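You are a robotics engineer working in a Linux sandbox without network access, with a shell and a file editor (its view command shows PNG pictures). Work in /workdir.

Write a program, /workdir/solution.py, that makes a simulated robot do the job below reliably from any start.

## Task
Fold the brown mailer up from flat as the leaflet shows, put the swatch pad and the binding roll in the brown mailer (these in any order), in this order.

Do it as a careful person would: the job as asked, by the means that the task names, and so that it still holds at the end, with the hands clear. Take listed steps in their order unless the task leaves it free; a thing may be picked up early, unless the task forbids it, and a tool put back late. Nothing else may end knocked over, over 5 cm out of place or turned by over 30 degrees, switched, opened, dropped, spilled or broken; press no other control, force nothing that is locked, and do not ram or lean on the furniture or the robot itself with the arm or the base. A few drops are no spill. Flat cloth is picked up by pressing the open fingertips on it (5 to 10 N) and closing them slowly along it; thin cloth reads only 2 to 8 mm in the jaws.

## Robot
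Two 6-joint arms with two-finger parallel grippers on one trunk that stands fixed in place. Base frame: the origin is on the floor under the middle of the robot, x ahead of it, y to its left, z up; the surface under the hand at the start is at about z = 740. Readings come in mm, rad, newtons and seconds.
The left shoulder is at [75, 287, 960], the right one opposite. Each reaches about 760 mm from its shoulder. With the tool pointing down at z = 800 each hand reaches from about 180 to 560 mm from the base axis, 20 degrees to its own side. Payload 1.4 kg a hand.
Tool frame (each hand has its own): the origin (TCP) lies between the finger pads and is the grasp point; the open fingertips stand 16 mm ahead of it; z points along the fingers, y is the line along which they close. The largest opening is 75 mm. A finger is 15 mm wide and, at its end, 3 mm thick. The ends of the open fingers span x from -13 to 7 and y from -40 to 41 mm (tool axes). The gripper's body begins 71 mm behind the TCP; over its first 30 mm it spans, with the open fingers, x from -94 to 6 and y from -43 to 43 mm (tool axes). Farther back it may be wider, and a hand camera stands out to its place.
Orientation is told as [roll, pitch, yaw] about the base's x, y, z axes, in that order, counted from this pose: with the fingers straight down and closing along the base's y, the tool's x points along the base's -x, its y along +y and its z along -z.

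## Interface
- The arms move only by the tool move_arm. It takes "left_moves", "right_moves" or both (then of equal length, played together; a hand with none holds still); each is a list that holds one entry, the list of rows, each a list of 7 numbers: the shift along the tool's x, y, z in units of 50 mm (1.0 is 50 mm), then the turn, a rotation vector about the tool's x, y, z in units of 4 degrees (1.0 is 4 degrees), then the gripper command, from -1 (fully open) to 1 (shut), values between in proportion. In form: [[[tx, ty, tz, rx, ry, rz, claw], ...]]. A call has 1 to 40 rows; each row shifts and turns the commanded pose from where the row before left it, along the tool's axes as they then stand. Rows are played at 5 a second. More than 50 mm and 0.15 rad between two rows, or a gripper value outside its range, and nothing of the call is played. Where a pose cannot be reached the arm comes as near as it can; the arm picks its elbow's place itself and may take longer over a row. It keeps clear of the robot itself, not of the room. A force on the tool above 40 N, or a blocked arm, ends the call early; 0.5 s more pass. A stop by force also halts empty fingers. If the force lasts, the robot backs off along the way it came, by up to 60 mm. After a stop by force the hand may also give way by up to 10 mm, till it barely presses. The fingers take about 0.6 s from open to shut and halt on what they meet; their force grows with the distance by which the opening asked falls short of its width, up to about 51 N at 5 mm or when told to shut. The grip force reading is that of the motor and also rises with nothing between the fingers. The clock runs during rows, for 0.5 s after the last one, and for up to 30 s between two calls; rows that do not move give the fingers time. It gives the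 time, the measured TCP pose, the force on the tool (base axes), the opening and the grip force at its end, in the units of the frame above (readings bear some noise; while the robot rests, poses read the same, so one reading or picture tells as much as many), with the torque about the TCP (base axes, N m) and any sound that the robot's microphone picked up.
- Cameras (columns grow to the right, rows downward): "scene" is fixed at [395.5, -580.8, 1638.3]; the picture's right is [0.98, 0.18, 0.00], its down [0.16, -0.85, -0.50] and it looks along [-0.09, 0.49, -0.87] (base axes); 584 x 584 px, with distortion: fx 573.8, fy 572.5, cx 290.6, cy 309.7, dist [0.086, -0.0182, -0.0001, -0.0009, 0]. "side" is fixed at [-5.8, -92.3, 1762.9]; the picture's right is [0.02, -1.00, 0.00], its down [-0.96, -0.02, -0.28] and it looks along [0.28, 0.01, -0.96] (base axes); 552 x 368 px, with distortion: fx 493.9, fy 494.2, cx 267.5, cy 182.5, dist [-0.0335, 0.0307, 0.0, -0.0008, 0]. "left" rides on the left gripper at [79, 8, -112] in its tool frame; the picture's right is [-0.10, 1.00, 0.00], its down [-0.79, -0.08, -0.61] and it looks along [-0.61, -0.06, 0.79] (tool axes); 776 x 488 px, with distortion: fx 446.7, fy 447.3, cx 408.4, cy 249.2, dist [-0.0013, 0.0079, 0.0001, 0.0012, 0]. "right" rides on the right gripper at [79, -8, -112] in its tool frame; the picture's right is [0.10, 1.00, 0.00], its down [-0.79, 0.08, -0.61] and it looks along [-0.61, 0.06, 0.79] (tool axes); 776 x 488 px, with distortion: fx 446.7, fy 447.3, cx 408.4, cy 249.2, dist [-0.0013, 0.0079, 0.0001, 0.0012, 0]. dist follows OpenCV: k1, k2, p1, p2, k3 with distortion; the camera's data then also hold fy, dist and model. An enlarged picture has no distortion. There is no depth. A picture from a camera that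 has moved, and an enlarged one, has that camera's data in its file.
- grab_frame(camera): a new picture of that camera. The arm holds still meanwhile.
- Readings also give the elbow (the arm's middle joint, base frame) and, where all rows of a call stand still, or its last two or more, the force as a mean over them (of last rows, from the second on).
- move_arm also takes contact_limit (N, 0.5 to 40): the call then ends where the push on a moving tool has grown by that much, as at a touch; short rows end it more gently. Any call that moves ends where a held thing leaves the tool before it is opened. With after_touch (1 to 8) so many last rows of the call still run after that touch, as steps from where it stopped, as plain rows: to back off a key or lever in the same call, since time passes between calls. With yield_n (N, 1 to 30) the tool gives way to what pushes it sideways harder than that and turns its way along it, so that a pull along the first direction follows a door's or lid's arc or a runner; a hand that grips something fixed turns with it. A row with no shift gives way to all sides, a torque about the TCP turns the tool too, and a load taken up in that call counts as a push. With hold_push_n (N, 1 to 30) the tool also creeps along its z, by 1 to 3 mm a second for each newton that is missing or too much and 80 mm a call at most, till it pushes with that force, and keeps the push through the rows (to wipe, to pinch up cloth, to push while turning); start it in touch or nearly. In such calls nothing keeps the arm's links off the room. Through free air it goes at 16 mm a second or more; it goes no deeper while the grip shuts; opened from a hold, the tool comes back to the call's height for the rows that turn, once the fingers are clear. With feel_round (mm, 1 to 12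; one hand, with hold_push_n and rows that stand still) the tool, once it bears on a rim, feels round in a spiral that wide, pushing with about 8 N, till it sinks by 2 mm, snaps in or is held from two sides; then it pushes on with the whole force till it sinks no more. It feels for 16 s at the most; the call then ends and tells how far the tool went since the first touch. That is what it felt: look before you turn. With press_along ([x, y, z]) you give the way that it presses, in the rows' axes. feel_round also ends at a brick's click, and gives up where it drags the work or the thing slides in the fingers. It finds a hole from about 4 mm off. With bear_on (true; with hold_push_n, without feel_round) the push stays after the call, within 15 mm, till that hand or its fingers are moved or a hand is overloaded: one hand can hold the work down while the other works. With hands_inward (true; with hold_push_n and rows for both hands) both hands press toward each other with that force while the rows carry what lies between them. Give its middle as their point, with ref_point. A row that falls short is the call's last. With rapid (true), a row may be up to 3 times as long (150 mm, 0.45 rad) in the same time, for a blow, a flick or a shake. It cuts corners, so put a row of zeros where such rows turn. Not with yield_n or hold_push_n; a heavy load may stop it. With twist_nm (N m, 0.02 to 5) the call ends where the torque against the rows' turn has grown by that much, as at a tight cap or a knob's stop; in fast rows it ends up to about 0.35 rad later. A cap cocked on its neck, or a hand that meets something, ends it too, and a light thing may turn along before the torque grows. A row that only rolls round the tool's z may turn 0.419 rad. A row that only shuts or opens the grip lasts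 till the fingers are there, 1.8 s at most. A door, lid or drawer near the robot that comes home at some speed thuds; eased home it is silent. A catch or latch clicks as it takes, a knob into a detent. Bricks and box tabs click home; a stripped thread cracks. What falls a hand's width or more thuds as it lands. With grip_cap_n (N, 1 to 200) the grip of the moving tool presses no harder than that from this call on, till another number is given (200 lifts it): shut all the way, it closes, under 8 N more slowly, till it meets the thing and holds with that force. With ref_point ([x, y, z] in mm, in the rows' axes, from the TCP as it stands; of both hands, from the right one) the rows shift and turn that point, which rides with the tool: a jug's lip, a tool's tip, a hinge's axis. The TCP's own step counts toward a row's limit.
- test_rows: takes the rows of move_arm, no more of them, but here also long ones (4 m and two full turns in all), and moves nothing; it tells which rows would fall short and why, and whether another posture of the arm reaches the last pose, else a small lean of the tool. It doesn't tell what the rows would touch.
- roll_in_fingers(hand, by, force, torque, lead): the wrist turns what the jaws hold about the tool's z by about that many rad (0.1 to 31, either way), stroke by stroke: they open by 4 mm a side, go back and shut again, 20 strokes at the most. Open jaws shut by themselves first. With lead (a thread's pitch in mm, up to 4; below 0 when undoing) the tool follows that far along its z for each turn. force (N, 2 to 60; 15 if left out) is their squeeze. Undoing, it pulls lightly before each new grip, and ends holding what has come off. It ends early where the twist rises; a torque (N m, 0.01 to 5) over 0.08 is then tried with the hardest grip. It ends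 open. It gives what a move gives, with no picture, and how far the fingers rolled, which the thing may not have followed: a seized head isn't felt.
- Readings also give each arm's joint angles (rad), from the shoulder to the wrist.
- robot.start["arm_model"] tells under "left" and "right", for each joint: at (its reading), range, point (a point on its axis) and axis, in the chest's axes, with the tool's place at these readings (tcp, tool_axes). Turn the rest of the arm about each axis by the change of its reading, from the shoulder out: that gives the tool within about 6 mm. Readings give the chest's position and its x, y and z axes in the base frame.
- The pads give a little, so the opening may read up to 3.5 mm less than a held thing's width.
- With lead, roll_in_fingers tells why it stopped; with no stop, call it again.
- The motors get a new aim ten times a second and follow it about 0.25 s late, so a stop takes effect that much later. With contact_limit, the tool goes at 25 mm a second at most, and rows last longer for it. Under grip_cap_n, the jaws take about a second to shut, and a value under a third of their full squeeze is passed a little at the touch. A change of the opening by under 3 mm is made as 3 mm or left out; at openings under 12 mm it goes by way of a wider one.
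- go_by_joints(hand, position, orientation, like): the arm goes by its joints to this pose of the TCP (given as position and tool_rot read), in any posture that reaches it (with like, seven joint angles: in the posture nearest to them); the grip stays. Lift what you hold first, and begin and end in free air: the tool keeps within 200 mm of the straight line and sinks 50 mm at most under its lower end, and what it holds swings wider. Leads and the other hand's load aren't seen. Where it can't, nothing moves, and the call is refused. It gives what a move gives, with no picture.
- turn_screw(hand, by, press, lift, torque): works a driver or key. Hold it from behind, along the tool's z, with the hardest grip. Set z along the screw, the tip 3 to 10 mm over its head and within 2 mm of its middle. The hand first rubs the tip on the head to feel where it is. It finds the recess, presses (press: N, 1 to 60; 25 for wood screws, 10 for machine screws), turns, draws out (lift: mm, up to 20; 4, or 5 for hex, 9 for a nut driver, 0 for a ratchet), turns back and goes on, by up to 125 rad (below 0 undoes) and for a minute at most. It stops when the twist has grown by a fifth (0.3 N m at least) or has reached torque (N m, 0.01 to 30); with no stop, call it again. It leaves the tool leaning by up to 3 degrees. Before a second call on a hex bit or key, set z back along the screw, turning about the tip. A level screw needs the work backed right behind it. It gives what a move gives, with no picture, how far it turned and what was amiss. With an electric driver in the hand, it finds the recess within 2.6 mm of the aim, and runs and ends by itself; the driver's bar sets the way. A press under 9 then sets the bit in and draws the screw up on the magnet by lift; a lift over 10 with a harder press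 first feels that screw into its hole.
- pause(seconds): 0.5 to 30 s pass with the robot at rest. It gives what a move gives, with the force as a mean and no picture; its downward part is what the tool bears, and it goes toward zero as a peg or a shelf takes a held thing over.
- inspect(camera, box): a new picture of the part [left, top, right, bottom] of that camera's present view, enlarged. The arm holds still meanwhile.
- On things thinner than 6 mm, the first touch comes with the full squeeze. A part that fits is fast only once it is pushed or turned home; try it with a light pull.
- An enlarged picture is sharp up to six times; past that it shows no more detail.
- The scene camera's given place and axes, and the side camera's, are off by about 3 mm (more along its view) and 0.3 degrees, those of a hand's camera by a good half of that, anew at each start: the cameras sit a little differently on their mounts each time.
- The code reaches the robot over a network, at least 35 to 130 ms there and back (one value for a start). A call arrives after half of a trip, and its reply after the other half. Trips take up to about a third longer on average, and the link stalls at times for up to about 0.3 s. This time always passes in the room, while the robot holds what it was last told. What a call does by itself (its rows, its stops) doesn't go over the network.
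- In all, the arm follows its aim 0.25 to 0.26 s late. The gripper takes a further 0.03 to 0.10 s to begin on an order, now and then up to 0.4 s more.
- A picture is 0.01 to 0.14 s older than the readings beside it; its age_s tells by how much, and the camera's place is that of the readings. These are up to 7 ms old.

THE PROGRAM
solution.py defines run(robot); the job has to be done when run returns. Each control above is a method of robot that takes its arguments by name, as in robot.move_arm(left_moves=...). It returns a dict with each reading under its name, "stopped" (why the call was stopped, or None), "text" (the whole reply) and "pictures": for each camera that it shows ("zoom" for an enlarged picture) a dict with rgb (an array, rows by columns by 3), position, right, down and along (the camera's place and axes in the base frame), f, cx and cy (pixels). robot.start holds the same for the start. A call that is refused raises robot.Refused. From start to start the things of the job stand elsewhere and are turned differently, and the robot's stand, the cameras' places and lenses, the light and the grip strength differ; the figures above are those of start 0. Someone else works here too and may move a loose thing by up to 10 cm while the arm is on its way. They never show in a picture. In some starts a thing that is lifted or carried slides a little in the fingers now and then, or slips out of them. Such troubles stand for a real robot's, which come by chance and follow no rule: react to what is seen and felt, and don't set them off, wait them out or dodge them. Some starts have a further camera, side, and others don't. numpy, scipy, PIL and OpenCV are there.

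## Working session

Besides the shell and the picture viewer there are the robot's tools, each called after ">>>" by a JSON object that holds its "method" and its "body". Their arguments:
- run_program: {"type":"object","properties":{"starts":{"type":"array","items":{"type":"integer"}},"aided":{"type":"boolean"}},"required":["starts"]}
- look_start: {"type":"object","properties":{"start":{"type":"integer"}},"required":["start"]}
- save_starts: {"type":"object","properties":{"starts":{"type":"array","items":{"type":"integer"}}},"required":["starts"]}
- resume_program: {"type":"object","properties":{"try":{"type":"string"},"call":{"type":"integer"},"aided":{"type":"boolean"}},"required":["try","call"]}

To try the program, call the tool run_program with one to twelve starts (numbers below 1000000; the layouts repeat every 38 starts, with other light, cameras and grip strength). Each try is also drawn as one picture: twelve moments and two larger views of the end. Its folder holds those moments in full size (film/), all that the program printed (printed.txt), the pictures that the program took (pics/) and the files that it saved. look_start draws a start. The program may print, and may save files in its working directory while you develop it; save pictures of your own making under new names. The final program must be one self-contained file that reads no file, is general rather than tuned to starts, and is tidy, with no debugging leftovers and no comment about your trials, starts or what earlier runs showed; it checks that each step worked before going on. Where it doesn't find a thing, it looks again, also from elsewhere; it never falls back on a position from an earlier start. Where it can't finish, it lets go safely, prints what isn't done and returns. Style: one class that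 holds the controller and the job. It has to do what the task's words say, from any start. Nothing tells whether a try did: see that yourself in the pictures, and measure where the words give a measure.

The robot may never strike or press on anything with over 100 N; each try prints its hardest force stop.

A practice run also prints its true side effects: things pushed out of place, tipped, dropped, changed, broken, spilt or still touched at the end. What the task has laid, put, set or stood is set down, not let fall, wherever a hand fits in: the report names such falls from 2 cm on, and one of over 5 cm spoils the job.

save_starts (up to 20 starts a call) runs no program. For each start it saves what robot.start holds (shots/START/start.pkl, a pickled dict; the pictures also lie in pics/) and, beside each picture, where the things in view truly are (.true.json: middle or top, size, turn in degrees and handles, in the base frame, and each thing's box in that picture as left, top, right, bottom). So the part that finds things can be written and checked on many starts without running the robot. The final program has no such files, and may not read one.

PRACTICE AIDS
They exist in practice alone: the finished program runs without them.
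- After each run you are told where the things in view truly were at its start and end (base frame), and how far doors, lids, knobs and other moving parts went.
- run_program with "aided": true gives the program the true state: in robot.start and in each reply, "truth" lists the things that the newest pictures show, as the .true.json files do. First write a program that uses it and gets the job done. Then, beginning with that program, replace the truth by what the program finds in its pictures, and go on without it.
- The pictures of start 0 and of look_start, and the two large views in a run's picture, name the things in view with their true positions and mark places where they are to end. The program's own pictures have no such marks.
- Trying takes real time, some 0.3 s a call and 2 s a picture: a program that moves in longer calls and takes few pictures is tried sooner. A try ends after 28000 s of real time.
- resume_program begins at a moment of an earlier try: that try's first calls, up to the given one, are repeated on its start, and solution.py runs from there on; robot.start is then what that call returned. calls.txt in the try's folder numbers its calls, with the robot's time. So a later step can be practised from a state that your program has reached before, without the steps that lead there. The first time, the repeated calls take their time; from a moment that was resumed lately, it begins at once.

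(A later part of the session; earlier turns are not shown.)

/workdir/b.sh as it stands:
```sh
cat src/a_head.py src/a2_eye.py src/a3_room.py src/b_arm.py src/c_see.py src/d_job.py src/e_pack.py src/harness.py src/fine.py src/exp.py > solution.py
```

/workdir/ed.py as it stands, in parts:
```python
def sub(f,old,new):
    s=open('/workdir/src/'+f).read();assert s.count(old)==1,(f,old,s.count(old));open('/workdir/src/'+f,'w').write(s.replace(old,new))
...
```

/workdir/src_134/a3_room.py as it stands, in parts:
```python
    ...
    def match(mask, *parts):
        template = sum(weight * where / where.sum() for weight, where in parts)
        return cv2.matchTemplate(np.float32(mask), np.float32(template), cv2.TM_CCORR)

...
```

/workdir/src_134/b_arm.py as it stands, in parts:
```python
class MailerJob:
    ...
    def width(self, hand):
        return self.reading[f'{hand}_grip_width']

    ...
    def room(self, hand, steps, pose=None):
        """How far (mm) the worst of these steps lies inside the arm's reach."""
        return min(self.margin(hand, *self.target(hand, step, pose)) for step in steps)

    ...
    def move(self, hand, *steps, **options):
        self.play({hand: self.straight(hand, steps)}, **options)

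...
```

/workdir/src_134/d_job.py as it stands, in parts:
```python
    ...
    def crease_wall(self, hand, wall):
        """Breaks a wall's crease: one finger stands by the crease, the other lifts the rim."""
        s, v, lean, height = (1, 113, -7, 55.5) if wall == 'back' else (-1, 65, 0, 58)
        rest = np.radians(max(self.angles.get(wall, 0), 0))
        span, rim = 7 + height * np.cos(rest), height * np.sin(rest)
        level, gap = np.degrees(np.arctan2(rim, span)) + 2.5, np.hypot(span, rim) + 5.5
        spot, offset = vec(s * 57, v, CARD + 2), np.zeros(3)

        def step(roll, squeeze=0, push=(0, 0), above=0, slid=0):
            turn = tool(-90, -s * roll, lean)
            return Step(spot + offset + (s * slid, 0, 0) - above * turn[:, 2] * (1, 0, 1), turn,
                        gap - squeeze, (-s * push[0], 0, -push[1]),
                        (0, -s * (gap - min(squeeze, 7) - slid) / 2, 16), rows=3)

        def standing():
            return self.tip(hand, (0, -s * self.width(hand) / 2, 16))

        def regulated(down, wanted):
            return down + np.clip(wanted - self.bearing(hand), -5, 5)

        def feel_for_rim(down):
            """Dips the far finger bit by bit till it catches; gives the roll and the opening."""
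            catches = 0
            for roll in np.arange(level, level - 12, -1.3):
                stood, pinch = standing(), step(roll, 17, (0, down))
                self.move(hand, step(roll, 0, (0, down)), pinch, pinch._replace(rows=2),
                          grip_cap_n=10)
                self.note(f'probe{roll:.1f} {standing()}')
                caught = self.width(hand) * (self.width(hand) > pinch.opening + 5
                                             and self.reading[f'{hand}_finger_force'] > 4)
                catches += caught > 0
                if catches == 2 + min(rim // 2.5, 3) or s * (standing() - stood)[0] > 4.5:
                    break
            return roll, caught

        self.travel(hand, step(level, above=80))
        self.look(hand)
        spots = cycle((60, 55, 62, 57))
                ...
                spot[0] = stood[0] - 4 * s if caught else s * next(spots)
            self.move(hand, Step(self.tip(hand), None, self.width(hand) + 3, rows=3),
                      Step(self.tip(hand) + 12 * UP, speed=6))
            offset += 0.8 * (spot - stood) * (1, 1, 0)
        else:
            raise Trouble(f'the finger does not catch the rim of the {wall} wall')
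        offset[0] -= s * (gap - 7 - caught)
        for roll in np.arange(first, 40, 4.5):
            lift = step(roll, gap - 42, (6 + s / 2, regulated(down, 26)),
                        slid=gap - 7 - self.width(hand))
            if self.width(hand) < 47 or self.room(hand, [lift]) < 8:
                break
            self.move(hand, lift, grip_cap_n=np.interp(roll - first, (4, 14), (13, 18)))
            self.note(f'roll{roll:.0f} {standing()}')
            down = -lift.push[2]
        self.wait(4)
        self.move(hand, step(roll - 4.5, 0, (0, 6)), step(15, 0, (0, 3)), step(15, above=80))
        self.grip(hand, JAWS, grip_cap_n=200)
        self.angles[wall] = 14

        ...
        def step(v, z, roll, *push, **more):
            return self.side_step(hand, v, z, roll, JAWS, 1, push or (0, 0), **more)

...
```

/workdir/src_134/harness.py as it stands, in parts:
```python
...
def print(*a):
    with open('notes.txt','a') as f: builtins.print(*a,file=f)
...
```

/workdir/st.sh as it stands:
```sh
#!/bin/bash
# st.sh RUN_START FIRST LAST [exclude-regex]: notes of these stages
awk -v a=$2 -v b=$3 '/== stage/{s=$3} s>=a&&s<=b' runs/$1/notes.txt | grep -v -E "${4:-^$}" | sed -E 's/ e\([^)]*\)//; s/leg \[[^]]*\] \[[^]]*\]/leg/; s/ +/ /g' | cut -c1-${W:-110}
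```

View /workdir/v/a.png

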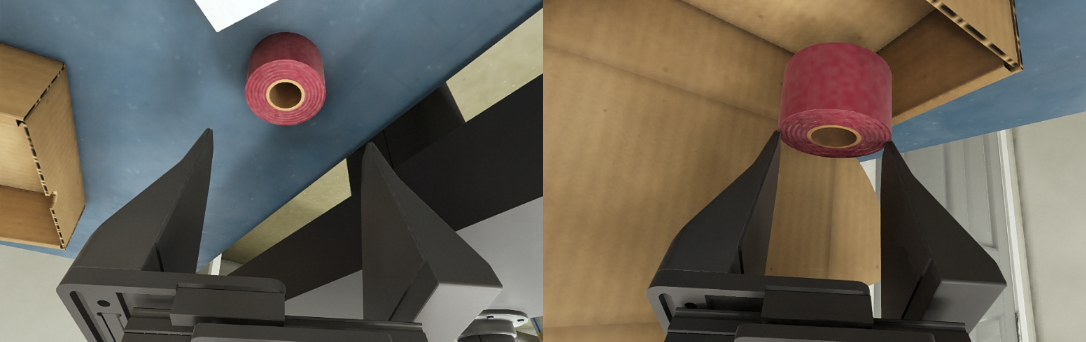

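```bash
cd /workdir && W=105 ./st.sh 134_start16 3 3 'true:' | head -150
```

```text
== stage 3 at 196.2
[209] hold: r(-21,50,8) F(-4,0,13) g0/46 
[210] hold: r(-21,49,9) F(-5,1,18) g0/45 
[211] look31 n209 a0.97 back:-0/-0: l(-71,221,151) F(-1,1,-2) g75/0 
[215] look32 n87 a0.90 : l(89,111,88) F(1,0,0) g68/0 
[219] down 2 [ 60.9 119.3 9.2]: l(95,119,11) F(2,-2,23) g68/0 
[224] down 2 [ 57.2 115.4 9.8]: l(91,115,12) F(1,-1,24) g67/0 
[226] probe2.5 [ 57.4 114.2 9.8]: l(83,114,11) F(-1,1,21) g52/0 
[228] probe1.2 [ 57.8 115.1 9.9]: l(84,115,10) F(1,0,22) g52/2 
[232] probe-0.1 [ 61.7 115.1 9.8]: l(88,115,10) F(-2,1,20) g52/5 
[234] probe-1.4 [ 66.4 114.3 9.4]: l(93,115,10) F(2,-2,21) g52/2 
[239] down 2 [ 56.6 112.8 10. ]: l(91,113,11) F(0,0,24) g68/0 
[244] down 2 [ 64.9 113.4 9.8]: l(99,113,12) F(1,0,25) g68/0 
[250] down 2 [ 61.2 112.5 9.4]: l(95,112,12) F(3,0,24) g68/0 
[252] probe2.5 [ 61.7 113.4 9.7]: l(88,113,11) F(2,0,21) g52/0 
[254] probe1.2 [ 62.4 113. 9.8]: l(87,113,10) F(2,-1,22) g50/2 
[257] probe-0.1 [ 63.2 112.4 9.8]: l(89,112,10) F(1,0,21) g52/6 
[259] probe-1.4 [ 61.1 112. 9.1]: l(92,112,9) F(3,0,22) g63/7 
[261] probe-2.7 [ 64. 112.7 9.2]: l(94,113,9) F(3,-1,18) g61/8 
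[263] roll-3 [ 67.6 115.3 11.1]: l(98,115,11) F(9,0,26) g60/14 
[264] roll2 [ 68. 114.9 11.1]: l(98,115,13) F(9,1,26) g60/13 back=4 
[266] roll6 [ 69.1 114.9 12.8]: l(90,115,15) F(3,0,27) g42/0 back=0 
[277] look33 n207 a0.97 back:0/-0: l(-70,222,150) F(2,1,0) g75/0 
[277] TROUBLE the crease of the back panel does not stay folded: l(-70,222,150) F(2,1,0) g75/0 
[286] look34 n231 a0.97 : l(-70,223,150) F(1,1,0) g75/0 
[299] hold: r(-23,49,8) F(0,0,11) g0/45 
[300] hold: r(-22,48,9) F(-3,1,19) g0/45 
[301] look35 n208 a0.97 back:-0/-0: l(-71,221,150) F(1,0,0) g75/0 
[305] look36 n83 a0.92 : l(84,112,86) F(-1,-1,0) g68/0 
[310] down 2 [ 58.7 118.9 10. ]: l(93,119,12) F(0,0,24) g68/0 
[312] probe2.5 [ 58.9 118.6 10. ]: l(85,119,11) F(0,-1,23) g52/0 
[314] probe1.2 [ 60.3 118.6 9.5]: l(87,119,10) F(-2,0,23) g53/7 
[316] probe-0.1 [ 61.5 116.9 10.1]: l(90,117,11) F(1,-1,22) g57/7 
[319] probe-1.4 [ 66.8 118. 9.7]: l(93,118,10) F(-1,-1,22) g52/4 
[324] down 2 [ 64. 115.1 9.6]: l(98,115,12) F(3,0,22) g67/0 
[330] down 2 [ 60.4 113.6 9.4]: l(95,113,11) F(3,-1,21) g69/0 
[332] probe2.5 [ 61.3 113.7 10. ]: l(86,114,11) F(1,0,23) g50/0 
[334] probe1.2 [ 61.8 114. 9.7]: l(87,114,10) F(-1,1,23) g51/2 
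[337] probe-0.1 [ 60.3 113.1 10. ]: l(92,113,10) F(3,0,21) g64/13 
[339] probe-1.4 [ 60.4 113. 9.5]: l(92,113,9) F(3,0,24) g64/11 
[340] roll-1 [ 63.8 115.9 10.9]: l(96,116,11) F(6,0,25) g64/11 
[341] roll3 [ 64.6 116.2 11.4]: l(96,116,14) F(9,1,26) g63/10 back=5 
[343] roll8 [ 65.7 116.2 13. ]: l(89,116,16) F(4,1,28) g47/0 back=0 
[344] roll12 [ 64.9 116.4 10.9]: l(86,117,15) F(5,-2,28) g43/0 
[355] look37 n207 a0.96 back:0/-0: l(-71,220,153) F(3,0,0) g74/0 
[355] TROUBLE the crease of the back panel does not stay folded: l(-71,220,153) F(3,0,0) g74/0 
[365] look38 n155 a0.97 : r(-67,218,149) F(0,0,0) g0/45 
[377] hold: r(-21,50,8) F(-4,1,14) g0/45 
[378] hold: r(-21,49,9) F(-3,2,18) g0/45 
[379] look39 n206 a0.97 back:-0/-0: l(-74,221,153) F(2,0,2) g74/0 
[384] look40 n82 a0.92 : l(84,111,85) F(-2,1,0) g68/0 
[388] down 2 [ 59. 118.5 10. ]: l(93,119,12) F(-1,1,22) g68/0 
[390] probe2.5 [ 59. 119. 9.8]: l(85,119,11) F(2,-1,26) g52/0 
[392] probe1.2 [ 61.4 118.7 10. ]: l(89,119,11) F(0,-1,24) g55/4 
[395] probe-0.1 [ 60.5 118.4 9.8]: l(92,118,10) F(4,-1,24) g63/12 
[398] probe-1.4 [ 60.4 118.2 9.3]: l(92,118,9) F(3,0,23) g63/13 
[399] roll-1 [ 63.9 120.2 10.8]: l(95,120,11) F(6,0,26) g63/12 
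[400] roll3 [ 64.4 120.4 11.7]: l(96,120,14) F(9,0,28) g63/10 back=6 
[402] roll8 [ 64.6 119.4 12.4]: l(95,119,17) F(8,1,26) g62/16 back=10 
[403] roll12 [ 64.6 119.6 12.1]: l(95,120,19) F(8,0,26) g62/14 Lbe=5 back=16 
[405] roll17 [ 64.8 119.9 11.7]: l(94,120,21) F(6,-1,26) g61/15 Lbe=6 back=21 
[406] roll21 [ 69.2 119. 13. ]: l(95,119,24) F(7,2,23) g57/10 back=25 
[408] roll26 [ 76.6 118.5 14.8]: l(96,119,25) F(5,0,29) g44/0 Lbe=0 back=4 
[419] look41 n195 a0.96 back:3/4: l(-69,221,153) F(-2,0,0) g75/0 
[419] TROUBLE the crease of the back panel does not stay folded: l(-69,221,153) F(-2,0,0) g75/0 
[428] look42 n227 a0.97 : l(-70,222,152) F(0,0,0) g75/0 
[442] hold: r(-24,50,8) F(0,0,12) g0/45 
[443] hold: r(-22,49,10) F(-5,2,20) g0/45 
[444] look43 n193 a0.96 back:3/5: l(-71,221,153) F(2,0,1) g75/0 
[448] look44 n77 a0.90 : l(82,111,86) F(1,-1,0) g68/0 
[452] down 5 [ 60. 119.3 9.6]: l(94,119,13) F(0,0,25) g68/0 lid=-2 
[458] down 5 [ 58.5 114.9 9.9]: l(92,115,13) F(1,-1,22) g67/0 
[460] probe5.2 [ 59.4 114.7 10.2]: l(85,115,13) F(0,1,24) g52/0 
[462] probe3.9 [ 59.3 115.2 10.2]: l(85,115,12) F(-1,0,22) g52/0 
[465] probe2.6 [ 59.4 115.7 9.7]: l(92,115,12) F(3,-1,22) g64/12 
[467] probe1.3 [ 59.3 115.3 9.5]: l(92,115,11) F(2,0,23) g64/12 
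[469] probe0.0 [ 60.1 115.9 9.4]: l(92,116,10) F(3,-1,23) g64/12 back=3 
[470] roll0 [ 63.1 118.2 10.2]: l(95,118,11) F(8,-1,28) g64/12 
[472] roll5 [ 63.3 117.2 10.2]: l(95,117,14) F(7,0,26) g63/11 back=8 
[473] roll9 [ 63.6 117.2 11.2]: l(95,117,17) F(7,1,27) g63/10 back=13 
[474] roll14 [ 63.8 116.5 11.2]: l(94,116,19) F(6,2,25) g63/13 back=18 
[475] roll18 [ 68.4 116.9 12.1]: l(96,117,22) F(7,2,25) g58/12 back=23 
[476] roll23 [ 73.5 117.2 13.3]: l(98,117,25) F(6,2,29) g54/12 back=26 
[478] roll27 [ 75.4 115.6 12.6]: l(93,116,23) F(1,1,25) g41/0 back=5 
[489] look45 n189 a0.96 back:4/6: l(-67,219,150) F(0,0,1) g75/0 
[489] TROUBLE the crease of the back panel does not stay folded: l(-67,219,150) F(0,0,1) g75/0 
[499] look46 n154 a0.97 : r(-64,220,149) F(-1,1,1) g0/45 
[512] hold: r(-20,49,8) F(-4,2,13) g0/45 
[513] hold: r(-19,48,9) F(-5,1,20) g0/45 
[514] look47 n191 a0.96 back:4/6: l(-71,220,151) F(2,0,0) g75/0 
[518] look48 n79 a0.89 : l(80,110,90) F(-3,1,0) g68/0 
[522] down 6 [ 58.8 116.4 9.3]: l(92,116,13) F(0,-1,23) g68/0 
[524] probe6.4 [ 59.2 116.4 9.9]: l(85,116,13) F(0,0,21) g52/0 
[526] probe5.1 [ 55.8 116.6 9. ]: l(81,117,11) F(-1,-3,23) g50/1 back=2 
[529] probe3.8 [ 55.7 116.5 8.8]: l(81,117,10) F(1,-2,24) g51/1 
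[531] probe2.5 [ 55.8 116.5 8.6]: l(82,117,9) F(-3,0,21) g52/3 back=0 
[533] probe1.2 [ 61.3 116.3 8.6]: l(88,116,9) F(-3,-2,21) g52/5 
[539] down 6 [ 61.4 116. 9.4]: l(95,116,13) F(1,-2,23) g68/0 back=4 lid=-0 
[541] probe6.4 [ 63.8 116.4 9.4]: l(90,116,12) F(0,-1,22) g52/0 
[543] probe5.1 [ 63.9 116.1 9.4]: l(90,116,11) F(0,0,19) g52/0 
[545] probe3.8 [ 71.5 115.7 9.4]: l(98,115,12) F(2,-2,21) g52/0 
[551] down 6 [ 52.7 112.1 9.2]: l(86,112,13) F(2,-1,23) g67/0 
[553] probe6.4 [ 53.9 112.8 9.4]: l(79,113,12) F(-1,-1,22) g51/0 
[555] probe5.1 [ 53.9 112.3 9. ]: l(80,112,11) F(1,-1,22) g52/0 
[558] probe3.8 [ 53.8 112.5 8.9]: l(80,112,10) F(-1,0,22) g52/0 
[560] probe2.5 [ 53.7 112.7 8.8]: l(79,112,10) F(0,-2,24) g51/0 back=1 
[562] probe1.2 [ 54.2 112.6 8.6]: l(80,113,9) F(0,-2,22) g52/2 
[565] probe-0.1 [ 57.1 112.8 8.3]: l(83,113,9) F(-1,-2,23) g51/0 
[567] probe-1.4 [ 55.8 111.8 8.4]: l(89,112,9) F(3,-1,22) g67/12 
[569] probe-2.7 [ 56.6 111.1 8.7]: l(90,111,8) F(3,0,20) g67/10 
[572] probe-4.0 [ 60.3 112.2 8. ]: l(92,112,7) F(5,-2,20) g64/12 
[573] roll-4 [ 64.4 115.3 9.2]: l(96,115,9) F(4,0,26) g64/10 
[574] roll1 [ 64.7 114.6 9.5]: l(97,114,11) F(10,0,26) g64/9 back=7 
[575] roll5 [ 64.8 114.8 9.4]: l(96,115,14) F(8,1,27) g63/15 back=13 
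[576] roll10 [ 64.9 114.5 10. ]: l(96,114,17) F(8,-1,27) g63/15 back=17 
[579] roll14 [ 69.7 113.5 11.3]: l(97,113,20) F(7,3,24) g58/13 back=22 
[580] roll19 [ 76.4 114.1 13.3]: l(101,114,24) F(8,0,24) g53/16 
[581] roll23 [ 76.4 114.5 13. ]: l(100,114,25) F(8,1,27) g53/16 Lbe=-2 back=26 
[582] roll28 [ 76.2 114.1 13.3]: l(99,114,27) F(7,2,25) g53/17 back=30 
[584] brush: l(107,116,41) F(1,1,5) g42/0 Lbe=1 back=7 M[8 0 0] 
[585] brush: l(110,117,46) F(0,-1,1) g42/0 M[6 0 0] 
[587] roll32 [ 80.5 115.5 15.9]: l(97,116,28) F(4,4,26) g40/0 M[6 0 0] 
[599] look49 n182 a0.96 back:7/8: l(-76,222,150) F(2,0,0) g75/0 
[599] TROUBLE the crease of the back panel does not stay folded: l(-76,222,150) F(2,0,0) g75/0 
[609] look50 n212 a0.96 : l(-68,221,150) F(-1,0,1) g75/0 
[622] hold: r(-23,51,8) F(0,-1,9) g0/45 
[623] hold: r(-21,50,10) F(-4,1,19) g0/45 
[624] look51 n182 a0.96 back:7/8: l(-70,220,150) F(2,0,0) g75/0 
[628] look52 n73 a0.86 : l(78,109,88) F(-2,0,0) g68/0 
[632] down 9 [ 60.9 116.8 9.7]: l(94,117,15) F(-1,0,22) g68/0 
[637] down 9 [ 57.9 115.7 10.1]: l(91,116,16) F(0,-2,21) g67/0 
[640] probe9.1 [ 59. 116. 10.7]: l(84,116,15) F(-1,0,24) g51/0 
[642] probe7.8 [ 58.8 115.9 10.5]: l(84,116,14) F(-1,0,22) g51/0 
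[644] probe6.5 [ 59. 116.3 10.3]: l(85,116,13) F(0,0,23) g52/0 
[646] probe5.2 [ 58.9 115.5 10.1]: l(85,115,13) F(0,0,24) g52/0 back=5 
[649] probe3.9 [ 58.2 116.1 9.9]: l(91,116,13) F(2,-1,22) g66/8 
[651] probe2.6 [ 58.5 115.2 9.4]: l(91,115,12) F(1,-1,23) g65/11 back=7 
[653] probe1.3 [ 59.4 115.5 9.3]: l(92,115,11) F(2,0,23) g65/11 back=5 
[656] probe-0.0 [ 59.5 115.6 9.4]: l(93,115,10) F(3,-1,22) g66/11 
[657] roll-0 [ 62.9 118. 9.9]: l(96,118,11) F(8,0,27) g66/11 
[658] roll4 [ 63.1 117.7 10.9]: l(96,117,15) F(8,0,27) g66/10 back=11 
[660] roll9 [ 63.7 117.2 11.5]: l(96,117,18) F(7,0,26) g65/15 back=16 
[662] roll13 [ 67.7 116.8 11.3]: l(97,117,19) F(6,0,25) g60/13 back=20 
[663] roll18 [ 73.6 116.5 12.6]: l(99,117,22) F(6,1,26) g55/12 back=24 
[664] roll22 [ 76.2 115.4 11.6]: l(96,115,20) F(4,0,28) g43/0 back=8 
[675] look53 n188 a0.96 back:7/8: l(-67,222,150) F(-1,-1,-1) g75/0 
[675] TROUBLE the crease of the back panel does not stay folded: l(-67,222,150) F(-1,-1,-1) g75/0 
[685] look54 n158 a0.97 : r(-67,217,149) F(1,0,1) g0/45 
[698] hold: r(-22,50,8) F(0,0,11) g0/45 
[699] hold: r(-22,48,10) F(-4,1,17) g0/45 
```

```bash
cd /workdir && cat > k.sh <<'E'
#!/bin/bash
# k.sh RUN_START STAGE: the lifts of a crease, one line each
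awk -v a=$2 '/== stage/{s=$3} s==a' runs/$1/notes.txt | python3 -c "
import sys,re
out='';last=''
for l in sys.stdin:
    g=re.search(r' g(\d+)/(\d+)',l);F=re.search(r'F\((-?\d+),(-?\d+),(-?\d+)',l);a=re.search(r' (?:back|front)=(-?\d+)',l)
    if a: ang=a.group(1)
    m=re.match(r'\[\d+\] (probe|roll)(\S+) \[\s*(\S+)\s+(\S+)\s+(\S+?)\s*\]',l)
    if m and m.group(1)=='probe': last=f'P{m.group(2)}:u{abs(float(m.group(3))):.0f} v{float(m.group(4)):.0f} z{float(m.group(5)):.0f} g{g.group(1)}'
    elif m:
        out+=(last+' | ' if last else '')+f'r{m.group(2)} u{abs(float(m.group(3))):.0f} g{g.group(1)}/{g.group(2)} f{F.group(1)} a{a.group(1) if a else \"\"}; ';last=''
    elif 'look' in l and out: print(out,'=>',re.search(r'(back|front):(\S+)',l).group(2) if re.search(r'(back|front):',l) else '');out=''
"
E
chmod +x k.sh; for s in 16 8 10 12 26 21 2 3 4 14; do echo "# $s"; ./k.sh 134_start$s 3 | tail -$([ $s = 16 ] && echo 1 || echo 9); done
```

```text
# 16
P0.8:u57 v114 z9 g67 | r1 u62 g67/12 f9 a; r5 u62 g67/11 f7 a9; r10 u62 g66/15 f6 a15; r14 u66 g62/12 f4 a20; r19 u71 g56/11 f4 a23; r23 u75 g53/17 f4 a25; r28 u74 g53/18 f3 a29; r32 u74 g53/17 f1 a34; r37 u73 g53/17 f-5 a38;  => 15/15:
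# 8
P-2.7:u73 v114 z6 g56 | r-3 u75 g43/0 f4 a;  => 0/0:
P-3.8:u72 v113 z6 g58 | r-4 u72 g48/6 f3 a; r1 u74 g41/0 f5 a;  => 0/-0:
P-4.0:u70 v113 z6 g59 | r-4 u73 g49/6 f3 a; r1 u75 g42/0 f7 a;  => 0/-0:
P-1.4:u56 v113 z6 g60 | r-1 u55 g60/14 f4 a; r3 u54 g60/13 f6 a5; r8 u54 g60/12 f6 a10; r12 u55 g42/0 f3 a0;  => 0/-0:
P-1.4:u56 v112 z6 g61 | r-1 u54 g61/10 f6 a; r3 u54 g60/10 f7 a5; r8 u54 g60/16 f5 a10; r12 u54 g60/15 f6 a15; r17 u56 g57/13 f3 a20; r21 u62 g51/17 f4 a22; r26 u61 g51/17 f4 a25; r30 u60 g51/17 f2 a29; r35 u61 g51/17 f2 a34; r39 u61 g51/16 f-2 a39;  => 15/15:
# 10
P-1.3:u56 v114 z5 g60 | r-1 u55 g60/13 f7 a; r3 u54 g60/13 f7 a5; r8 u54 g59/11 f6 a10; r12 u53 g59/16 f6 a14; r17 u55 g57/10 f4 a19; r21 u43 g42/0 f0 a2;  => 2/2:
P-2.1:u57 v114 z5 g60 | r-2 u56 g60/8 f6 a; r2 u55 g59/15 f7 a6; r7 u54 g59/13 f5 a11; r11 u54 g59/16 f3 a15; r16 u58 g55/10 f4 a20; r20 u62 g51/17 f6 a23; r25 u60 g51/16 f3 a26; r29 u60 g51/17 f2 a30; r34 u60 g51/16 f3 a35; r38 u60 g51/16 f2 a39;  => 12/13:
# 12
P-1.4:u58 v114 z7 g62 | r-1 u59 g62/14 f8 a; r3 u59 g62/13 f8 a5; r8 u59 g61/12 f6 a10; r12 u59 g61/16 f6 a15; r17 u60 g60/14 f5 a20; r21 u65 g55/11 f5 a24; r26 u69 g51/17 f2 a26; r30 u69 g51/18 f1 a30; r35 u69 g51/17 f2 a34; r39 u69 g51/16 f-2 a39;  => 13/13:
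# 26
P-1.4:u55 v115 z5 g65 | r-1 u54 g65/12 f4 a; r3 u54 g65/11 f7 a5; r8 u54 g65/10 f7 a10; r12 u54 g64/16 f7 a16; r17 u54 g64/12 f6 a20; r21 u54 g62/12 f6 a26; r26 u60 g56/9 f8 a30; r30 u66 g51/13 f8 a; r35 u66 g51/13 f3 a34; r39 u65 g51/13 f0 a39;  => 11/12:
# 21
P-2.6:u59 v115 z9 g64 | r-3 u63 g62/10 f5 a; r2 u63 g61/7 f8 a4; r6 u63 g61/14 f8 a9; r11 u63 g61/15 f7 a14; r15 u62 g60/14 f7 a19; r20 u62 g60/15 f4 a24; r24 u64 g58/11 f5 a29; r29 u71 g51/15 f5 a; r33 u72 g52/16 f0 a33; r38 u70 g51/15 f-2 a37;  => 13/14:
# 2
P-1.4:u56 v114 z4 g64 | r-1 u56 g64/17 f7 a; r3 u56 g64/16 f6 a5; r8 u56 g63/14 f8 a10; r12 u55 g63/16 f6 a16; r17 u55 g63/14 f6 a20; r21 u55 g62/14 f6 a25; r26 u60 g57/11 f4 a29; r30 u66 g51/15 f4 a31; r35 u66 g51/16 f1 a35; r39 u66 g51/16 f0 a39;  => 11/12:
# 3
P-1.3:u62 v111 z9 g63 | r-1 u64 g63/11 f8 a; r3 u64 g63/10 f8 a4; r8 u64 g62/15 f10 a9; r12 u63 g62/14 f6 a14; r17 u63 g62/15 f6 a19; r21 u66 g58/14 f4 a24; r26 u70 g54/15 f3 a27; r30 u70 g54/15 f2 a29; r35 u69 g54/15 f0 a34; r39 u69 g54/15 f-4 a38;  => 14/14:
# 4
P-1.2:u54 v115 z7 g65 | r-1 u56 g65/13 f7 a; r3 u56 g65/12 f7 a5; r8 u55 g64/14 f7 a10; r12 u55 g64/15 f6 a15; r17 u56 g64/15 f5 a21; r21 u59 g60/11 f5 a25; r26 u65 g54/9 f3 a28; r30 u68 g52/15 f3 a30; r35 u67 g52/16 f-1 a34; r39 u67 g51/15 f-2 a38;  => 12/12:
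# 14
P-2.7:u61 v118 z8 g61 | r-3 u64 g61/9 f7 a; r2 u64 g61/16 f8 a5; r6 u64 g61/15 f8 a9; r11 u65 g60/16 f7 a14; r15 u72 g53/12 f6 a19; r20 u74 g51/16 f5 a20; r24 u74 g51/19 f5 a25; r29 u74 g51/20 f5 a29; r33 u74 g51/20 f5 a34; r38 u74 g51/19 f3 a38;  => 10/11:
```

```bash
cd /workdir && W=80 ./st.sh 134_start8 3 3 'true:|hold|roll|look' | sed -E 's/^\[[0-9]+\] //; s/: l\([^)]*\)//' | head -75 | paste - - | column -t -s$'\t'; for s in 16 8 10 12 26 21 2 3 4 14; do echo "# $s"; ./k.sh 134_start$s 2; done
```

```text
# 16
P-4.0:u68 v69 z8 g59 | r-4 u73 g52/15 f-10 a; r0 u65 g51/12 f-6 a2; r5 u64 g51/11 f-6 a6; r10 u64 g51/17 f-6 a10; r14 u65 g51/18 f-5 a14; r18 u66 g51/17 f-4 a18; r23 u66 g51/17 f-4 a23; r28 u67 g51/17 f-3 a27; r32 u67 g51/17 f-1 a31; r36 u67 g51/17 f-1 a36;  => 12/13:
# 8
P-1.3:u65 v66 z6 g64 | r-1 u65 g64/12 f-8 a; r3 u65 g64/12 f-9 a6; r8 u65 g63/16 f-8 a12; r12 u66 g63/15 f-8 a16; r17 u66 g63/17 f-5 a21; r21 u66 g62/13 f-6 a26; r26 u72 g55/4 f-6 a; r30 u73 g54/14 f-5 a31; r35 u72 g54/14 f-4 a35; r39 u72 g54/15 f-3 a40;  => 16/17:
# 10
P-2.7:u62 v66 z4 g64 | r-3 u62 g64/12 f-9 a; r2 u63 g64/11 f-8 a5; r6 u63 g64/16 f-8 a10; r11 u63 g64/14 f-7 a15; r15 u68 g58/11 f-8 a20; r20 u71 g54/16 f-7 a22; r24 u71 g54/15 f-5 a26; r29 u71 g41/0 f-6 a;  => 2/6:
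P3.1:u62 v66 z4 g62 | r3 u63 g62/16 f-7 a; r8 u63 g62/15 f-7 a12; r12 u64 g61/13 f-7 a17; r17 u64 g61/15 f-7 a22; r21 u68 g55/16 f-5 a24; r26 u69 g54/15 f-6 a27; r30 u67 g42/0 f-6 a;  => 5/7:
P3.8:u60 v67 z4 g63 | r4 u61 g62/16 f-5 a; r8 u62 g62/15 f-7 a13; r13 u62 g62/13 f-8 a18; r17 u68 g55/14 f-5 a22; r22 u69 g55/16 f-7 a25; r26 u69 g54/14 f-6 a30; r31 u69 g54/17 f-5 a34; r35 u69 g54/17 f-5 a38; r40 u68 g54/16 f-5 a43;  => 19/20:
# 12
P-2.7:u55 v66 z6 g64 | r-3 u58 g64/12 f-9 a2; r2 u58 g64/11 f-7 a7; r6 u59 g64/16 f-7 a11; r11 u60 g63/14 f-7 a17; r15 u60 g63/16 f-5 a22; r20 u61 g62/14 f-6 a27; r24 u68 g57/10 f-4 a30; r29 u69 g54/15 f-4 a32; r33 u69 g54/15 f-4 a36; r38 u69 g54/15 f-3 a41;  => 18/19:
# 26
P-3.9:u64 v68 z3 g62 | r-4 u64 g62/11 f-7 a; r1 u65 g62/10 f-7 a5; r5 u65 g62/9 f-8 a10; r10 u66 g62/16 f-7 a15; r14 u66 g62/14 f-7 a19; r19 u67 g61/12 f-7 a24; r23 u68 g60/11 f-6 a29; r28 u73 g54/5 f-4 a31; r32 u74 g54/18 f-7 a35; r37 u74 g54/17 f-5 a39;  => 17/18:
# 21
P-2.7:u57 v66 z9 g61 | r-3 u61 g61/8 f-9 a; r2 u62 g61/16 f-5 a6; r6 u63 g60/14 f-6 a11; r11 u62 g60/15 f-6 a15; r15 u63 g60/16 f-4 a20; r20 u64 g60/15 f-5 a25; r24 u70 g54/14 f-5 a28; r29 u71 g54/15 f-4 a31; r33 u71 g54/15 f-4 a36; r38 u71 g54/15 f-4 a40;  => 17/18:
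# 2
P-2.7:u58 v67 z4 g63 | r-3 u59 g63/8 f-8 a; r2 u60 g62/17 f-6 a5; r6 u60 g62/15 f-7 a10; r11 u60 g62/14 f-7 a15; r15 u61 g62/16 f-6 a19; r20 u63 g59/16 f-3 a24; r24 u68 g54/16 f-6 a27; r29 u68 g54/16 f-5 a30; r33 u68 g54/16 f-6 a35; r38 u68 g54/16 f-5 a39;  => 17/18:
# 3
P-2.6:u66 v67 z8 g62 | r-3 u66 g61/14 f-7 a; r2 u68 g61/13 f-6 a5; r6 u68 g61/12 f-6 a10; r11 u69 g61/15 f-6 a15; r15 u70 g60/16 f-5 a20; r20 u72 g58/12 f-3 a24; r24 u77 g54/15 f-5 a27; r29 u78 g54/16 f-3 a31; r33 u78 g54/15 f-3 a35; r38 u78 g54/14 f-2 a40;  => 17/17:
# 4
P-1.4:u58 v66 z7 g62 | r-1 u61 g62/14 f-8 a; r3 u62 g62/13 f-10 a6; r8 u62 g62/13 f-9 a10; r12 u63 g61/15 f-4 a16; r17 u64 g61/15 f-6 a20; r21 u65 g41/0 f-4 a5;  => 3/5:
P1.4:u60 v68 z7 g60 | r1 u63 g60/10 f-8 a; r6 u64 g60/10 f-8 a10; r10 u64 g60/14 f-7 a15; r15 u65 g60/14 f-7 a20; r19 u68 g54/19 f-4 a22; r24 u69 g54/19 f-5 a26; r28 u68 g54/19 f-1 a30; r33 u69 g54/19 f-5 a35; r37 u69 g54/19 f-2 a39;  => 16/17:
# 14
P-2.3:u57 v67 z8 g61 | r-2 u59 g60/10 f-6 a; r2 u58 g60/9 f-8 a5; r7 u58 g60/15 f-7 a9; r11 u59 g60/14 f-6 a14; r16 u60 g59/17 f-6 a19; r20 u60 g59/14 f-6 a24; r25 u66 g54/15 f-4 a27; r29 u66 g54/15 f-3 a30; r34 u66 g54/15 f-4 a35; r38 u67 g54/16 f-3 a39;  => 16/17:bash: column: command not found
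```

```bash
cd /workdir && W=80 ./st.sh 134_start8 3 3 'true:|hold|roll|look' | sed -E 's/^\[[0-9]+\] //; s/: l\([^)]*\)//' | head -66 | paste - - -
```

```text
== stage 3 at 221.6	down 2 [ 56.7 113.1 5.7] F(-1,-1,20) g68/0 	probe2.5 [ 57.1 114.1 5.7] F(-1,-2,22) g52/0 
probe1.2 [ 58.1 114.1 5.5] F(-3,-1,23) g51/2 	probe-0.1 [ 64.6 114. 5.1] F(-1,0,20) g53/0 	down 2 [ 61.1 114. 5.7] F(2,-1,20) g68/0 
probe2.5 [ 61.6 114.4 5.5] F(-2,0,22) g50/0 	probe1.2 [ 62.4 115. 5.7] F(-2,-3,22) g51/4 	probe-0.1 [ 64.2 114.8 5.5] F(-2,-1,23) g52/7 
probe-1.4 [ 65.2 113.5 5.2] F(-3,-1,22) g65/13 	probe-2.7 [ 72.7 114.1 5.5] F(-1,-3,23) g56/6 	TROUBLE the crease of the back panel does not stay folded 
down 3 [ 57.5 113.4 5.6] F(-1,0,22) g68/0 M[-3 0 0] 	probe2.7 [ 60.8 113.7 5.8] F(1,-2,22) g52/0 M[-3 0 0] 	probe1.4 [ 60.9 113.8 5.8] F(1,-2,21) g52/0 
probe0.1 [ 63.5 113.9 5.7] F(-1,-3,21) g50/0 	probe-1.2 [ 65.4 113.2 4.7] F(-2,0,21) g52/0 	probe-2.5 [ 64.6 113. 4.9] F(-4,0,22) g66/11 Lbe=2 M[-3 -1 0]
probe-3.8 [ 71.8 113.3 5.6] F(0,-1,23) g58/6 Lbe=0 M[-3 -1 0	TROUBLE the crease of the back panel does not stay folded 	down 3 [ 57.3 113.7 5.7] F(1,0,20) g68/0 M[-3 0 0] 
probe2.5 [ 59.5 113.9 5.6] F(-2,-1,22) g52/0 M[-3 0 0] 	probe1.2 [ 59.3 114.1 5.7] F(-2,-2,22) g53/1 M[-3 0 0] 	probe-0.1 [ 61.5 114. 5.7] F(-2,0,23) g52/4 M[-3 0 0] 
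probe-1.4 [ 65.3 113.8 4.5] F(0,-2,22) g55/0 M[-3 0 0] 	probe-2.7 [ 64.8 113. 4.8] F(-4,0,21) g65/12 M[-3 -1 0] 	probe-4.0 [ 70.4 113.1 5.6] F(-1,-2,24) g59/6 M[-3 -1 0] 
TROUBLE the crease of the back panel does not stay folded 	down 3 [ 55.5 112.8 5.9] F(0,-1,20) g68/0 	probe2.5 [ 55.5 113.5 5.7] F(-1,-2,22) g52/0 
probe1.2 [ 56.1 113.5 5.8] F(-1,-2,23) g52/1 	probe-0.1 [ 56. 113.1 5.8] F(-1,0,23) g60/10 	probe-1.4 [ 56.4 113. 5.8] F(1,-1,23) g60/13 
TROUBLE the crease of the back panel does not stay folded 	down 2 [ 56.1 112.6 5.9] F(2,-3,21) g68/0 	probe2.5 [ 56. 112.8 5.9] F(-1,-2,20) g53/0 
probe1.2 [ 56.1 112.7 5.9] F(0,0,20) g52/0 	probe-0.1 [ 56.6 112.8 5.9] F(1,-1,21) g61/11 	probe-1.4 [ 56.3 112.1 5.9] F(1,-3,22) g61/11 
```

```bash
cd /workdir && cat > e1.py <<'E'
from ed import *
sub('d_job.py',"""            catches = 0
            for roll in np.arange(level, level - 12, -1.3):
                stood, pinch = standing(), step(roll, 17, (0, down))
""","""            catches, stood = 0, standing()
            for roll in np.arange(level, level - 12, -1.3):
                pinch = step(roll, 17, (0, down))
""")
sub('d_job.py',"""                caught = self.width(hand) * (self.width(hand) > pinch.opening + 5
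                                             and self.reading[f'{hand}_finger_force'] > 4)
                catches += caught > 0
                if catches == 2 + min(rim // 2.5, 3) or s * (standing() - stood)[0] > 4.5:
                    break
            return roll, caught
""","""                caught = self.width(hand) * (self.width(hand) > pinch.opening + 5
                                             and self.reading[f'{hand}_finger_force'] > 4)
                catches += caught > 0
                if s * (standing() - stood)[0] > 5 + 2 * catches:
                    return roll, 0
                if catches == 2 + min(rim // 2.5, 3):
                    break
            return roll, caught
""")
sub('d_job.py',"""            lift = step(roll, gap - 42, (6 + s / 2, regulated(down, 26)),
                        slid=gap - 7 - self.width(hand))
            if self.width(hand) < 47 or self.room(hand, [lift]) < 8:
                break
            self.move(hand, lift, grip_cap_n=np.interp(roll - first, (4, 14), (13, 18)))
""","""            inward = np.interp(roll - first, (0, 14), (7, 11) if wall == 'back' else (5.5, 6.5))
            lift = step(roll, gap - 42, (inward, regulated(down, 26)),
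                        slid=gap - 7 - self.width(hand))
            if self.width(hand) < 47 or self.room(hand, [lift]) < 8:
                break
            squeeze = np.interp(roll - first, (0, 14), (14, 18)) + 5 * (self.width(hand) < 55)
            self.move(hand, lift, grip_cap_n=squeeze)
""")
sub('d_job.py',"(1, 113, -7, 55.5)","(1, 115, -7, 55.5)")
E
python3 e1.py; cat > src/exp.py <<'E'
LAST=3
def setup(j):
    p=j.persist
    j.persist=lambda s,a=3:p(s,a)
E
sh b.sh; for x in "16 3" "8 3" "10 2"; do set -- $x; python3 smoke.py 134_$1 $2 | tail -1; done
```

```text
resume 134_start16 [['116', '196.2'], ['117', '196.3']]
resume 134_start8 [['138', '221.6'], ['139', '221.6']]
resume 134_start10 [['66', '104.6']]
```

>>> {"method": "resume_program", "body": {"try": "134_start16", "call": 117, "aided": true}}

```text
start 16: the program ran to its end; ended at 393 s after 125 calls; force stops 0; side effects: mailer is still touched; picture: runs/135_start16/film.png
truly, at the start (base frame, mm): brown mailer middle [325.0, 179.0, 741.0], turned -97.0 degrees; swatch pad middle [448.0, -40.0, 752.0], turned 0.0 degrees; brown mailer inside top [329.0, 178.0, 743.0], turned -97.0 degrees; binding roll middle [338.0, -111.0, 756.0], turned -30.0 degrees; brown mailer left outer wall middle [341.0, 310.0, 741.0], turned to 0.0 degrees (shut 90.0, open 0.0); brown mailer left front ear middle [250.0, 318.0, 741.0], turned to -0.0 degrees (shut 90.0, open 0.0); brown mailer front wall middle [233.0, 190.0, 741.0], turned to 0.0 degrees (shut 90.0, open 0.0); brown mailer left wall top middle [345.0, 343.0, 741.0], turned to 0.0 degrees (shut 90.0, open 0.0); brown mailer left inner wall middle [349.0, 374.0, 741.0], turned to 0.0 degrees (shut 90.0, open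 0.0); brown mailer left back ear middle [432.0, 295.0, 741.0], turned to 0.0 degrees (shut 90.0, open 0.0); brown mailer back wall middle [418.0, 168.0, 741.0], turned to -0.0 degrees (shut 90.0, open 0.0); tray middle [389.0, -285.0, 767.0], turned -90.0 degrees; brown mailer right outer wall middle [309.0, 47.0, 741.0], turned to 0.0 degrees (shut 90.0, open 0.0); brown mailer right front ear middle [219.0, 63.0, 741.0], turned to -0.0 degrees (shut 90.0, open 0.0); cloth middle [380.0, -629.0, 741.0], its own corners [[245.0, -442.0, 741.0], [246.0, -802.0, 742.0], [506.0, -811.0, 741.0], [506.0, -451.0, 741.0]], 100% lying open; brown mailer left lid wing middle [524.0, 269.0, 741.0], turned to 0.0 degrees (shut 90.0, open 0.0)
truly, at the end (base frame, mm): brown mailer middle [411.0, 180.0, 741.0], turned -82.0 degrees; swatch pad middle [250.0, -100.0, 752.0], turned 86.0 degrees; brown mailer inside top [414.0, 181.0, 743.0], turned -82.0 degrees; binding roll middle [338.0, -111.0, 756.0], turned -30.0 degrees; brown mailer front wall middle [319.0, 168.0, 748.0], turned to 13.3 degrees (shut 90.0, open 0.0); brown mailer right outer wall middle [428.0, 49.0, 742.0], turned to 0.0 degrees (shut 90.0, open 0.0); brown mailer right front ear middle [338.0, 41.0, 748.0], turned to 0.4 degrees (shut 90.0, open 0.0); brown mailer right wall top middle [433.0, 17.0, 742.0], turned to 0.0 degrees (shut 90.0, open 0.0); brown mailer back wall middle [502.0, 193.0, 748.0], turned to 12.3 degrees (shut 90.0, open 0.0); brown mailer right inner wall middle [437.0, -15.0, 742.0], turned to -0.1 degrees (shut 90.0, open 0.0); brown mailer right back ear middle [518.0, 65.0, 747.0], turned to 0.0 degrees (shut 90.0, open 0.0); brown mailer left inner wall middle [384.0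, 375.0, 742.0], turned to -0.0 degrees (shut 90.0, open 0.0); brown mailer left front ear middle [303.0, 295.0, 748.0], turned to 0.3 degrees (shut 90.0, open 0.0); brown mailer left wall top middle [388.0, 344.0, 742.0], turned to 0.3 degrees (shut 90.0, open 0.0); brown mailer left outer wall middle [393.0, 311.0, 741.0], turned to 0.0 degrees (shut 90.0, open 0.0); brown mailer left back ear middle [484.0, 320.0, 747.0], turned to -0.8 degrees (shut 90.0, open 0.0)
truly, parts that move: brown mailer left outer wall turns from 90 (shut) to 0 (open) degrees: 0 at the start, 0 to 0.3 on the way, 0 at the end; brown mailer left front ear turns from 90 (shut) to 0 (open) degrees: -0 at the start, -0 to 0.4 on the way, 0.3 at the end; brown mailer front wall turns from 90 (shut) to 0 (open) degrees: 0 at the start, -0.4 to 35.8 on the way, 13.3 at the end; brown mailer left wall top turns from 90 (shut) to 0 (open) degrees: 0 at the start, 0 to 0.5 on the way, 0.3 at the end; brown mailer left inner wall turns from 90 (shut) to 0 (open) degrees: 0 at the start, 0 to 0 on the way, -0 at the end; brown mailer left back ear turns from 90 (shut) to 0 (open) degrees: 0 at the start, -0.8 to 5.7 on the way, -0.8 at the end; brown mailer back wall turns from 90 (shut) to 0 (open) degrees: -0 at the start, -0.2 to 40.5 on the way, 12.3 at the end; brown mailer right outer wall turns from 90 (shut) to 0 (open) degrees: 0 at the start, -0.1 to 0.8 on the way, 0 at the end
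```

>>> {"method": "resume_program", "body": {"try": "134_start8", "call": 139, "aided": true}}

```text
start 8: the program ran to its end; ended at 277 s after 38 calls; force stops 0; side effects: mailer is still touched; picture: runs/136_start8/film.png
truly, at the start (base frame, mm): brown mailer middle [382.0, 163.0, 741.0], turned -110.0 degrees; swatch pad middle [409.0, -99.0, 752.0], turned -134.0 degrees; brown mailer inside top [386.0, 161.0, 743.0], turned -110.0 degrees; binding roll middle [238.0, -174.0, 756.0], turned 121.0 degrees; brown mailer front wall middle [295.0, 195.0, 741.0], turned to 0.0 degrees (shut 90.0, open 0.0); brown mailer right inner wall middle [314.0, -22.0, 741.0], turned to 0.0 degrees (shut 90.0, open 0.0); brown mailer right wall top middle [325.0, 8.0, 741.0], turned to 0.0 degrees (shut 90.0, open 0.0); brown mailer left front ear middle [340.0, 315.0, 741.0], turned to -0.0 degrees (shut 90.0, open 0.0); brown mailer right outer wall middle [336.0, 38.0, 741.0], turned to 0.0 degrees (shut 90.0, open 0.0); brown mailer left outer wall middle [428.0, 287.0, 741.0], turned to 0.0 degrees (shut 90.0, open 0.0); brown mailer right back ear middle [424.0, 10.0, 741.0], turned to 0.0 degrees (shut 90.0, open 0.0); brown mailer left wall top middle [439.0, 317.0, 741.0], turned to -0.0 degrees (shut 90.0, open 0.0); brown mailer back wall middle [469.0, 130.0, 741.0], turned to -0.0 degrees (shut 90.0, open 0.0); brown mailer right front ear middle [251.0, 74.0, 741.0], turned to -0.0 degrees (shut 90.0, open 0.0); brown mailer left inner wall middle [450.0, 347.0, 741.0], turned to 0.0 degrees (shut 90.0, open 0.0); brown mailer left back ear middle [512.0, 251.0, 741.0], turned to 0.0 degrees (shut 90.0, open 0.0)
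truly, at the end (base frame, mm): brown mailer middle [382.0, 129.0, 741.0], turned -81.0 degrees; brown mailer inside top [386.0, 130.0, 743.0], turned -81.0 degrees; brown mailer front wall middle [292.0, 115.0, 750.0], turned to 17.2 degrees (shut 90.0, open 0.0); brown mailer right outer wall middle [402.0, -2.0, 742.0], turned to 0.3 degrees (shut 90.0, open 0.0); brown mailer right front ear middle [312.0, -12.0, 750.0], turned to 0.0 degrees (shut 90.0, open 0.0); brown mailer right wall top middle [407.0, -34.0, 742.0], turned to 0.0 degrees (shut 90.0, open 0.0); brown mailer back wall middle [474.0, 143.0, 748.0], turned to 13.0 degrees (shut 90.0, open 0.0); brown mailer right back ear middle [492.0, 16.0, 748.0], turned to 0.0 degrees (shut 90.0, open 0.0); brown mailer right inner wall middle [412.0, -65.0, 742.0], turned to -0.0 degrees (shut 90.0, open 0.0); brown mailer left inner wall middle [353.0, 324.0, 742.0], turned to -0.0 degrees (shut 90.0, open 0.0); brown mailer left front ear middle [274.0, 242.0, 750.0], turned to 0.2 degrees (shut 90.0, open 0.0); brown mailer left wall top middle [357.0, 292.0, 742.0], turned to 0.2 degrees (shut 90.0, open 0.0); brown mailer left outer wall middle [362.0, 260.0, 741.0], turned to 0.0 degrees (shut 90.0, open 0.0); brown mailer left back ear middle [453.0, 270.0, 747.0], turned to -0.8 degrees (shut 90.0, open 0.0); brown mailer lid middle [562.0, 157.0, 767.0], turned to -1.2 degrees (shut 90.0, open 0.0); brown mailer left lid wing middle [546.0, 269.0, 768.0], turned to 0.1 degrees (shut 90.0, open 0.0)
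truly, parts that move: brown mailer front wall turns from 90 (shut) to 0 (open) degrees: 0 at the start, -0.3 to 39.8 on the way, 17.2 at the end; brown mailer right inner wall turns from 90 (shut) to 0 (open) degrees: 0 at the start, 0 to 0 on the way, -0 at the end; brown mailer right wall top turns from 90 (shut) to 0 (open) degrees: 0 at the start, 0 to 0.3 on the way, 0 at the end; brown mailer left front ear turns from 90 (shut) to 0 (open) degrees: -0 at the start, -0 to 0.2 on the way, 0.2 at the end; brown mailer right outer wall turns from 90 (shut) to 0 (open) degrees: 0 at the start, 0 to 0.5 on the way, 0.3 at the end; brown mailer left outer wall turns from 90 (shut) to 0 (open) degrees: 0 at the start, 0 to 0.8 on the way, 0 at the end; brown mailer right back ear turns from 90 (shut) to 0 (open) degrees: 0 at the start, 0 to 0.1 on the way, 0 at the end; brown mailer left wall top turns from 90 (shut) to 0 (open) degrees: -0 at the start, -0 to 0.3 on the way, 0.2 at the end
```

>>> {"method": "resume_program", "body": {"try": "134_start10", "call": 66, "aided": true}}

```text
start 10: the program ran to its end; ended at 244 s after 80 calls; force stops 1, the hardest at 40 N; side effects: none; picture: runs/137_start10/film.png
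truly, at the start (base frame, mm): brown mailer middle [393.0, 134.0, 741.0], turned -96.0 degrees; swatch pad middle [577.0, -110.0, 752.0], turned -12.0 degrees; brown mailer inside top [397.0, 133.0, 743.0], turned -96.0 degrees; binding roll middle [474.0, -136.0, 756.0], turned 145.0 degrees; brown mailer left outer wall middle [407.0, 265.0, 741.0], turned to 0.0 degrees (shut 90.0, open 0.0); brown mailer left front ear middle [316.0, 271.0, 741.0], turned to -0.0 degrees (shut 90.0, open 0.0); brown mailer front wall middle [301.0, 144.0, 741.0], turned to 0.0 degrees (shut 90.0, open 0.0); brown mailer left wall top middle [411.0, 298.0, 741.0], turned to 0.0 degrees (shut 90.0, open 0.0); brown mailer left inner wall middle [414.0, 329.0, 741.0], turned to 0.0 degrees (shut 90.0, open 0.0); brown mailer left back ear middle [498.0, 251.0, 741.0], turned to 0.0 degrees (shut 90.0, open 0.0); brown mailer back wall middle [485.0, 123.0, 741.0], turned to -0.0 degrees (shut 90.0, open 0.0); brown mailer right outer wall middle [378.0, 2.0, 741.0], turned to 0.0 degrees (shut 90.0, open 0.0); brown mailer right front ear middle [287.0, 16.0, 741.0], turned to -0.0 degrees (shut 90.0, open 0.0); brown mailer left lid wing middle [590.0, 226.0, 741.0], turned to 0.0 degrees (shut 90.0, open 0.0); brown mailer lid middle [576.0, 113.0, 741.0], turned to -0.0 degrees (shut 90.0, open 0.0); brown mailer right back ear middle [470.0, -4.0, 741.0], turned to 0.0 degrees (shut 90.0, open 0.0)
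truly, at the end (base frame, mm): brown mailer middle [407.0, 173.0, 742.0], turned -81.0 degrees; swatch pad middle [577.0, -110.0, 752.0], turned -12.0 degrees; brown mailer inside top [411.0, 173.0, 743.0], turned -81.0 degrees; binding roll middle [474.0, -136.0, 756.0], turned 145.0 degrees; brown mailer right inner wall middle [438.0, -22.0, 742.0], turned to -0.0 degrees (shut 90.0, open 0.0); brown mailer left inner wall middle [376.0, 367.0, 742.0], turned to -0.0 degrees (shut 90.0, open 0.0); brown mailer right wall top middle [433.0, 10.0, 742.0], turned to 0.0 degrees (shut 90.0, open 0.0); brown mailer right front ear middle [337.0, 31.0, 744.0], turned to 0.3 degrees (shut 90.0, open 0.0); brown mailer left wall top middle [381.0, 335.0, 742.0], turned to 0.2 degrees (shut 90.0, open 0.0); brown mailer left front ear middle [296.0, 285.0, 744.0], turned to 1.2 degrees (shut 90.0, open 0.0); brown mailer right outer wall middle [428.0, 42.0, 742.0], turned to 0.2 degrees (shut 90.0, open 0.0); brown mailer left outer wall middle [386.0, 303.0, 742.0], turned to 0.4 degrees (shut 90.0, open 0.0); brown mailer right back ear middle [518.0, 60.0, 742.0], turned to 0.3 degrees (shut 90.0, open 0.0); brown mailer left back ear middle [477.0, 314.0, 742.0], turned to 0.5 degrees (shut 90.0, open 0.0); brown mailer front wall middle [316.0, 158.0, 744.0], turned to 4.6 degrees (shut 90.0, open 0.0); brown mailer back wall middle [499.0, 187.0, 742.0], turned to -0.0 degrees (shut 90.0, open 0.0)
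truly, parts that move: brown mailer left outer wall turns from 90 (shut) to 0 (open) degrees: 0 at the start, 0 to 0.7 on the way, 0.4 at the end; brown mailer left front ear turns from 90 (shut) to 0 (open) degrees: -0 at the start, -0 to 1.3 on the way, 1.2 at the end; brown mailer front wall turns from 90 (shut) to 0 (open) degrees: 0 at the start, -1.4 to 20.6 on the way, 4.6 at the end; brown mailer left wall top turns from 90 (shut) to 0 (open) degrees: 0 at the start, 0 to 0.3 on the way, 0.2 at the end; brown mailer left inner wall turns from 90 (shut) to 0 (open) degrees: 0 at the start, 0 to 0 on the way, -0 at the end; brown mailer left back ear turns from 90 (shut) to 0 (open) degrees: 0 at the start, 0 to 0.5 on the way, 0.5 at the end; brown mailer back wall turns from 90 (shut) to 0 (open) degrees: -0 at the start, -0 to 0.2 on the way, -0 at the end; brown mailer right outer wall turns from 90 (shut) to 0 (open) degrees: 0 at the start, 0 to 0.4 on the way, 0.2 at the end
```

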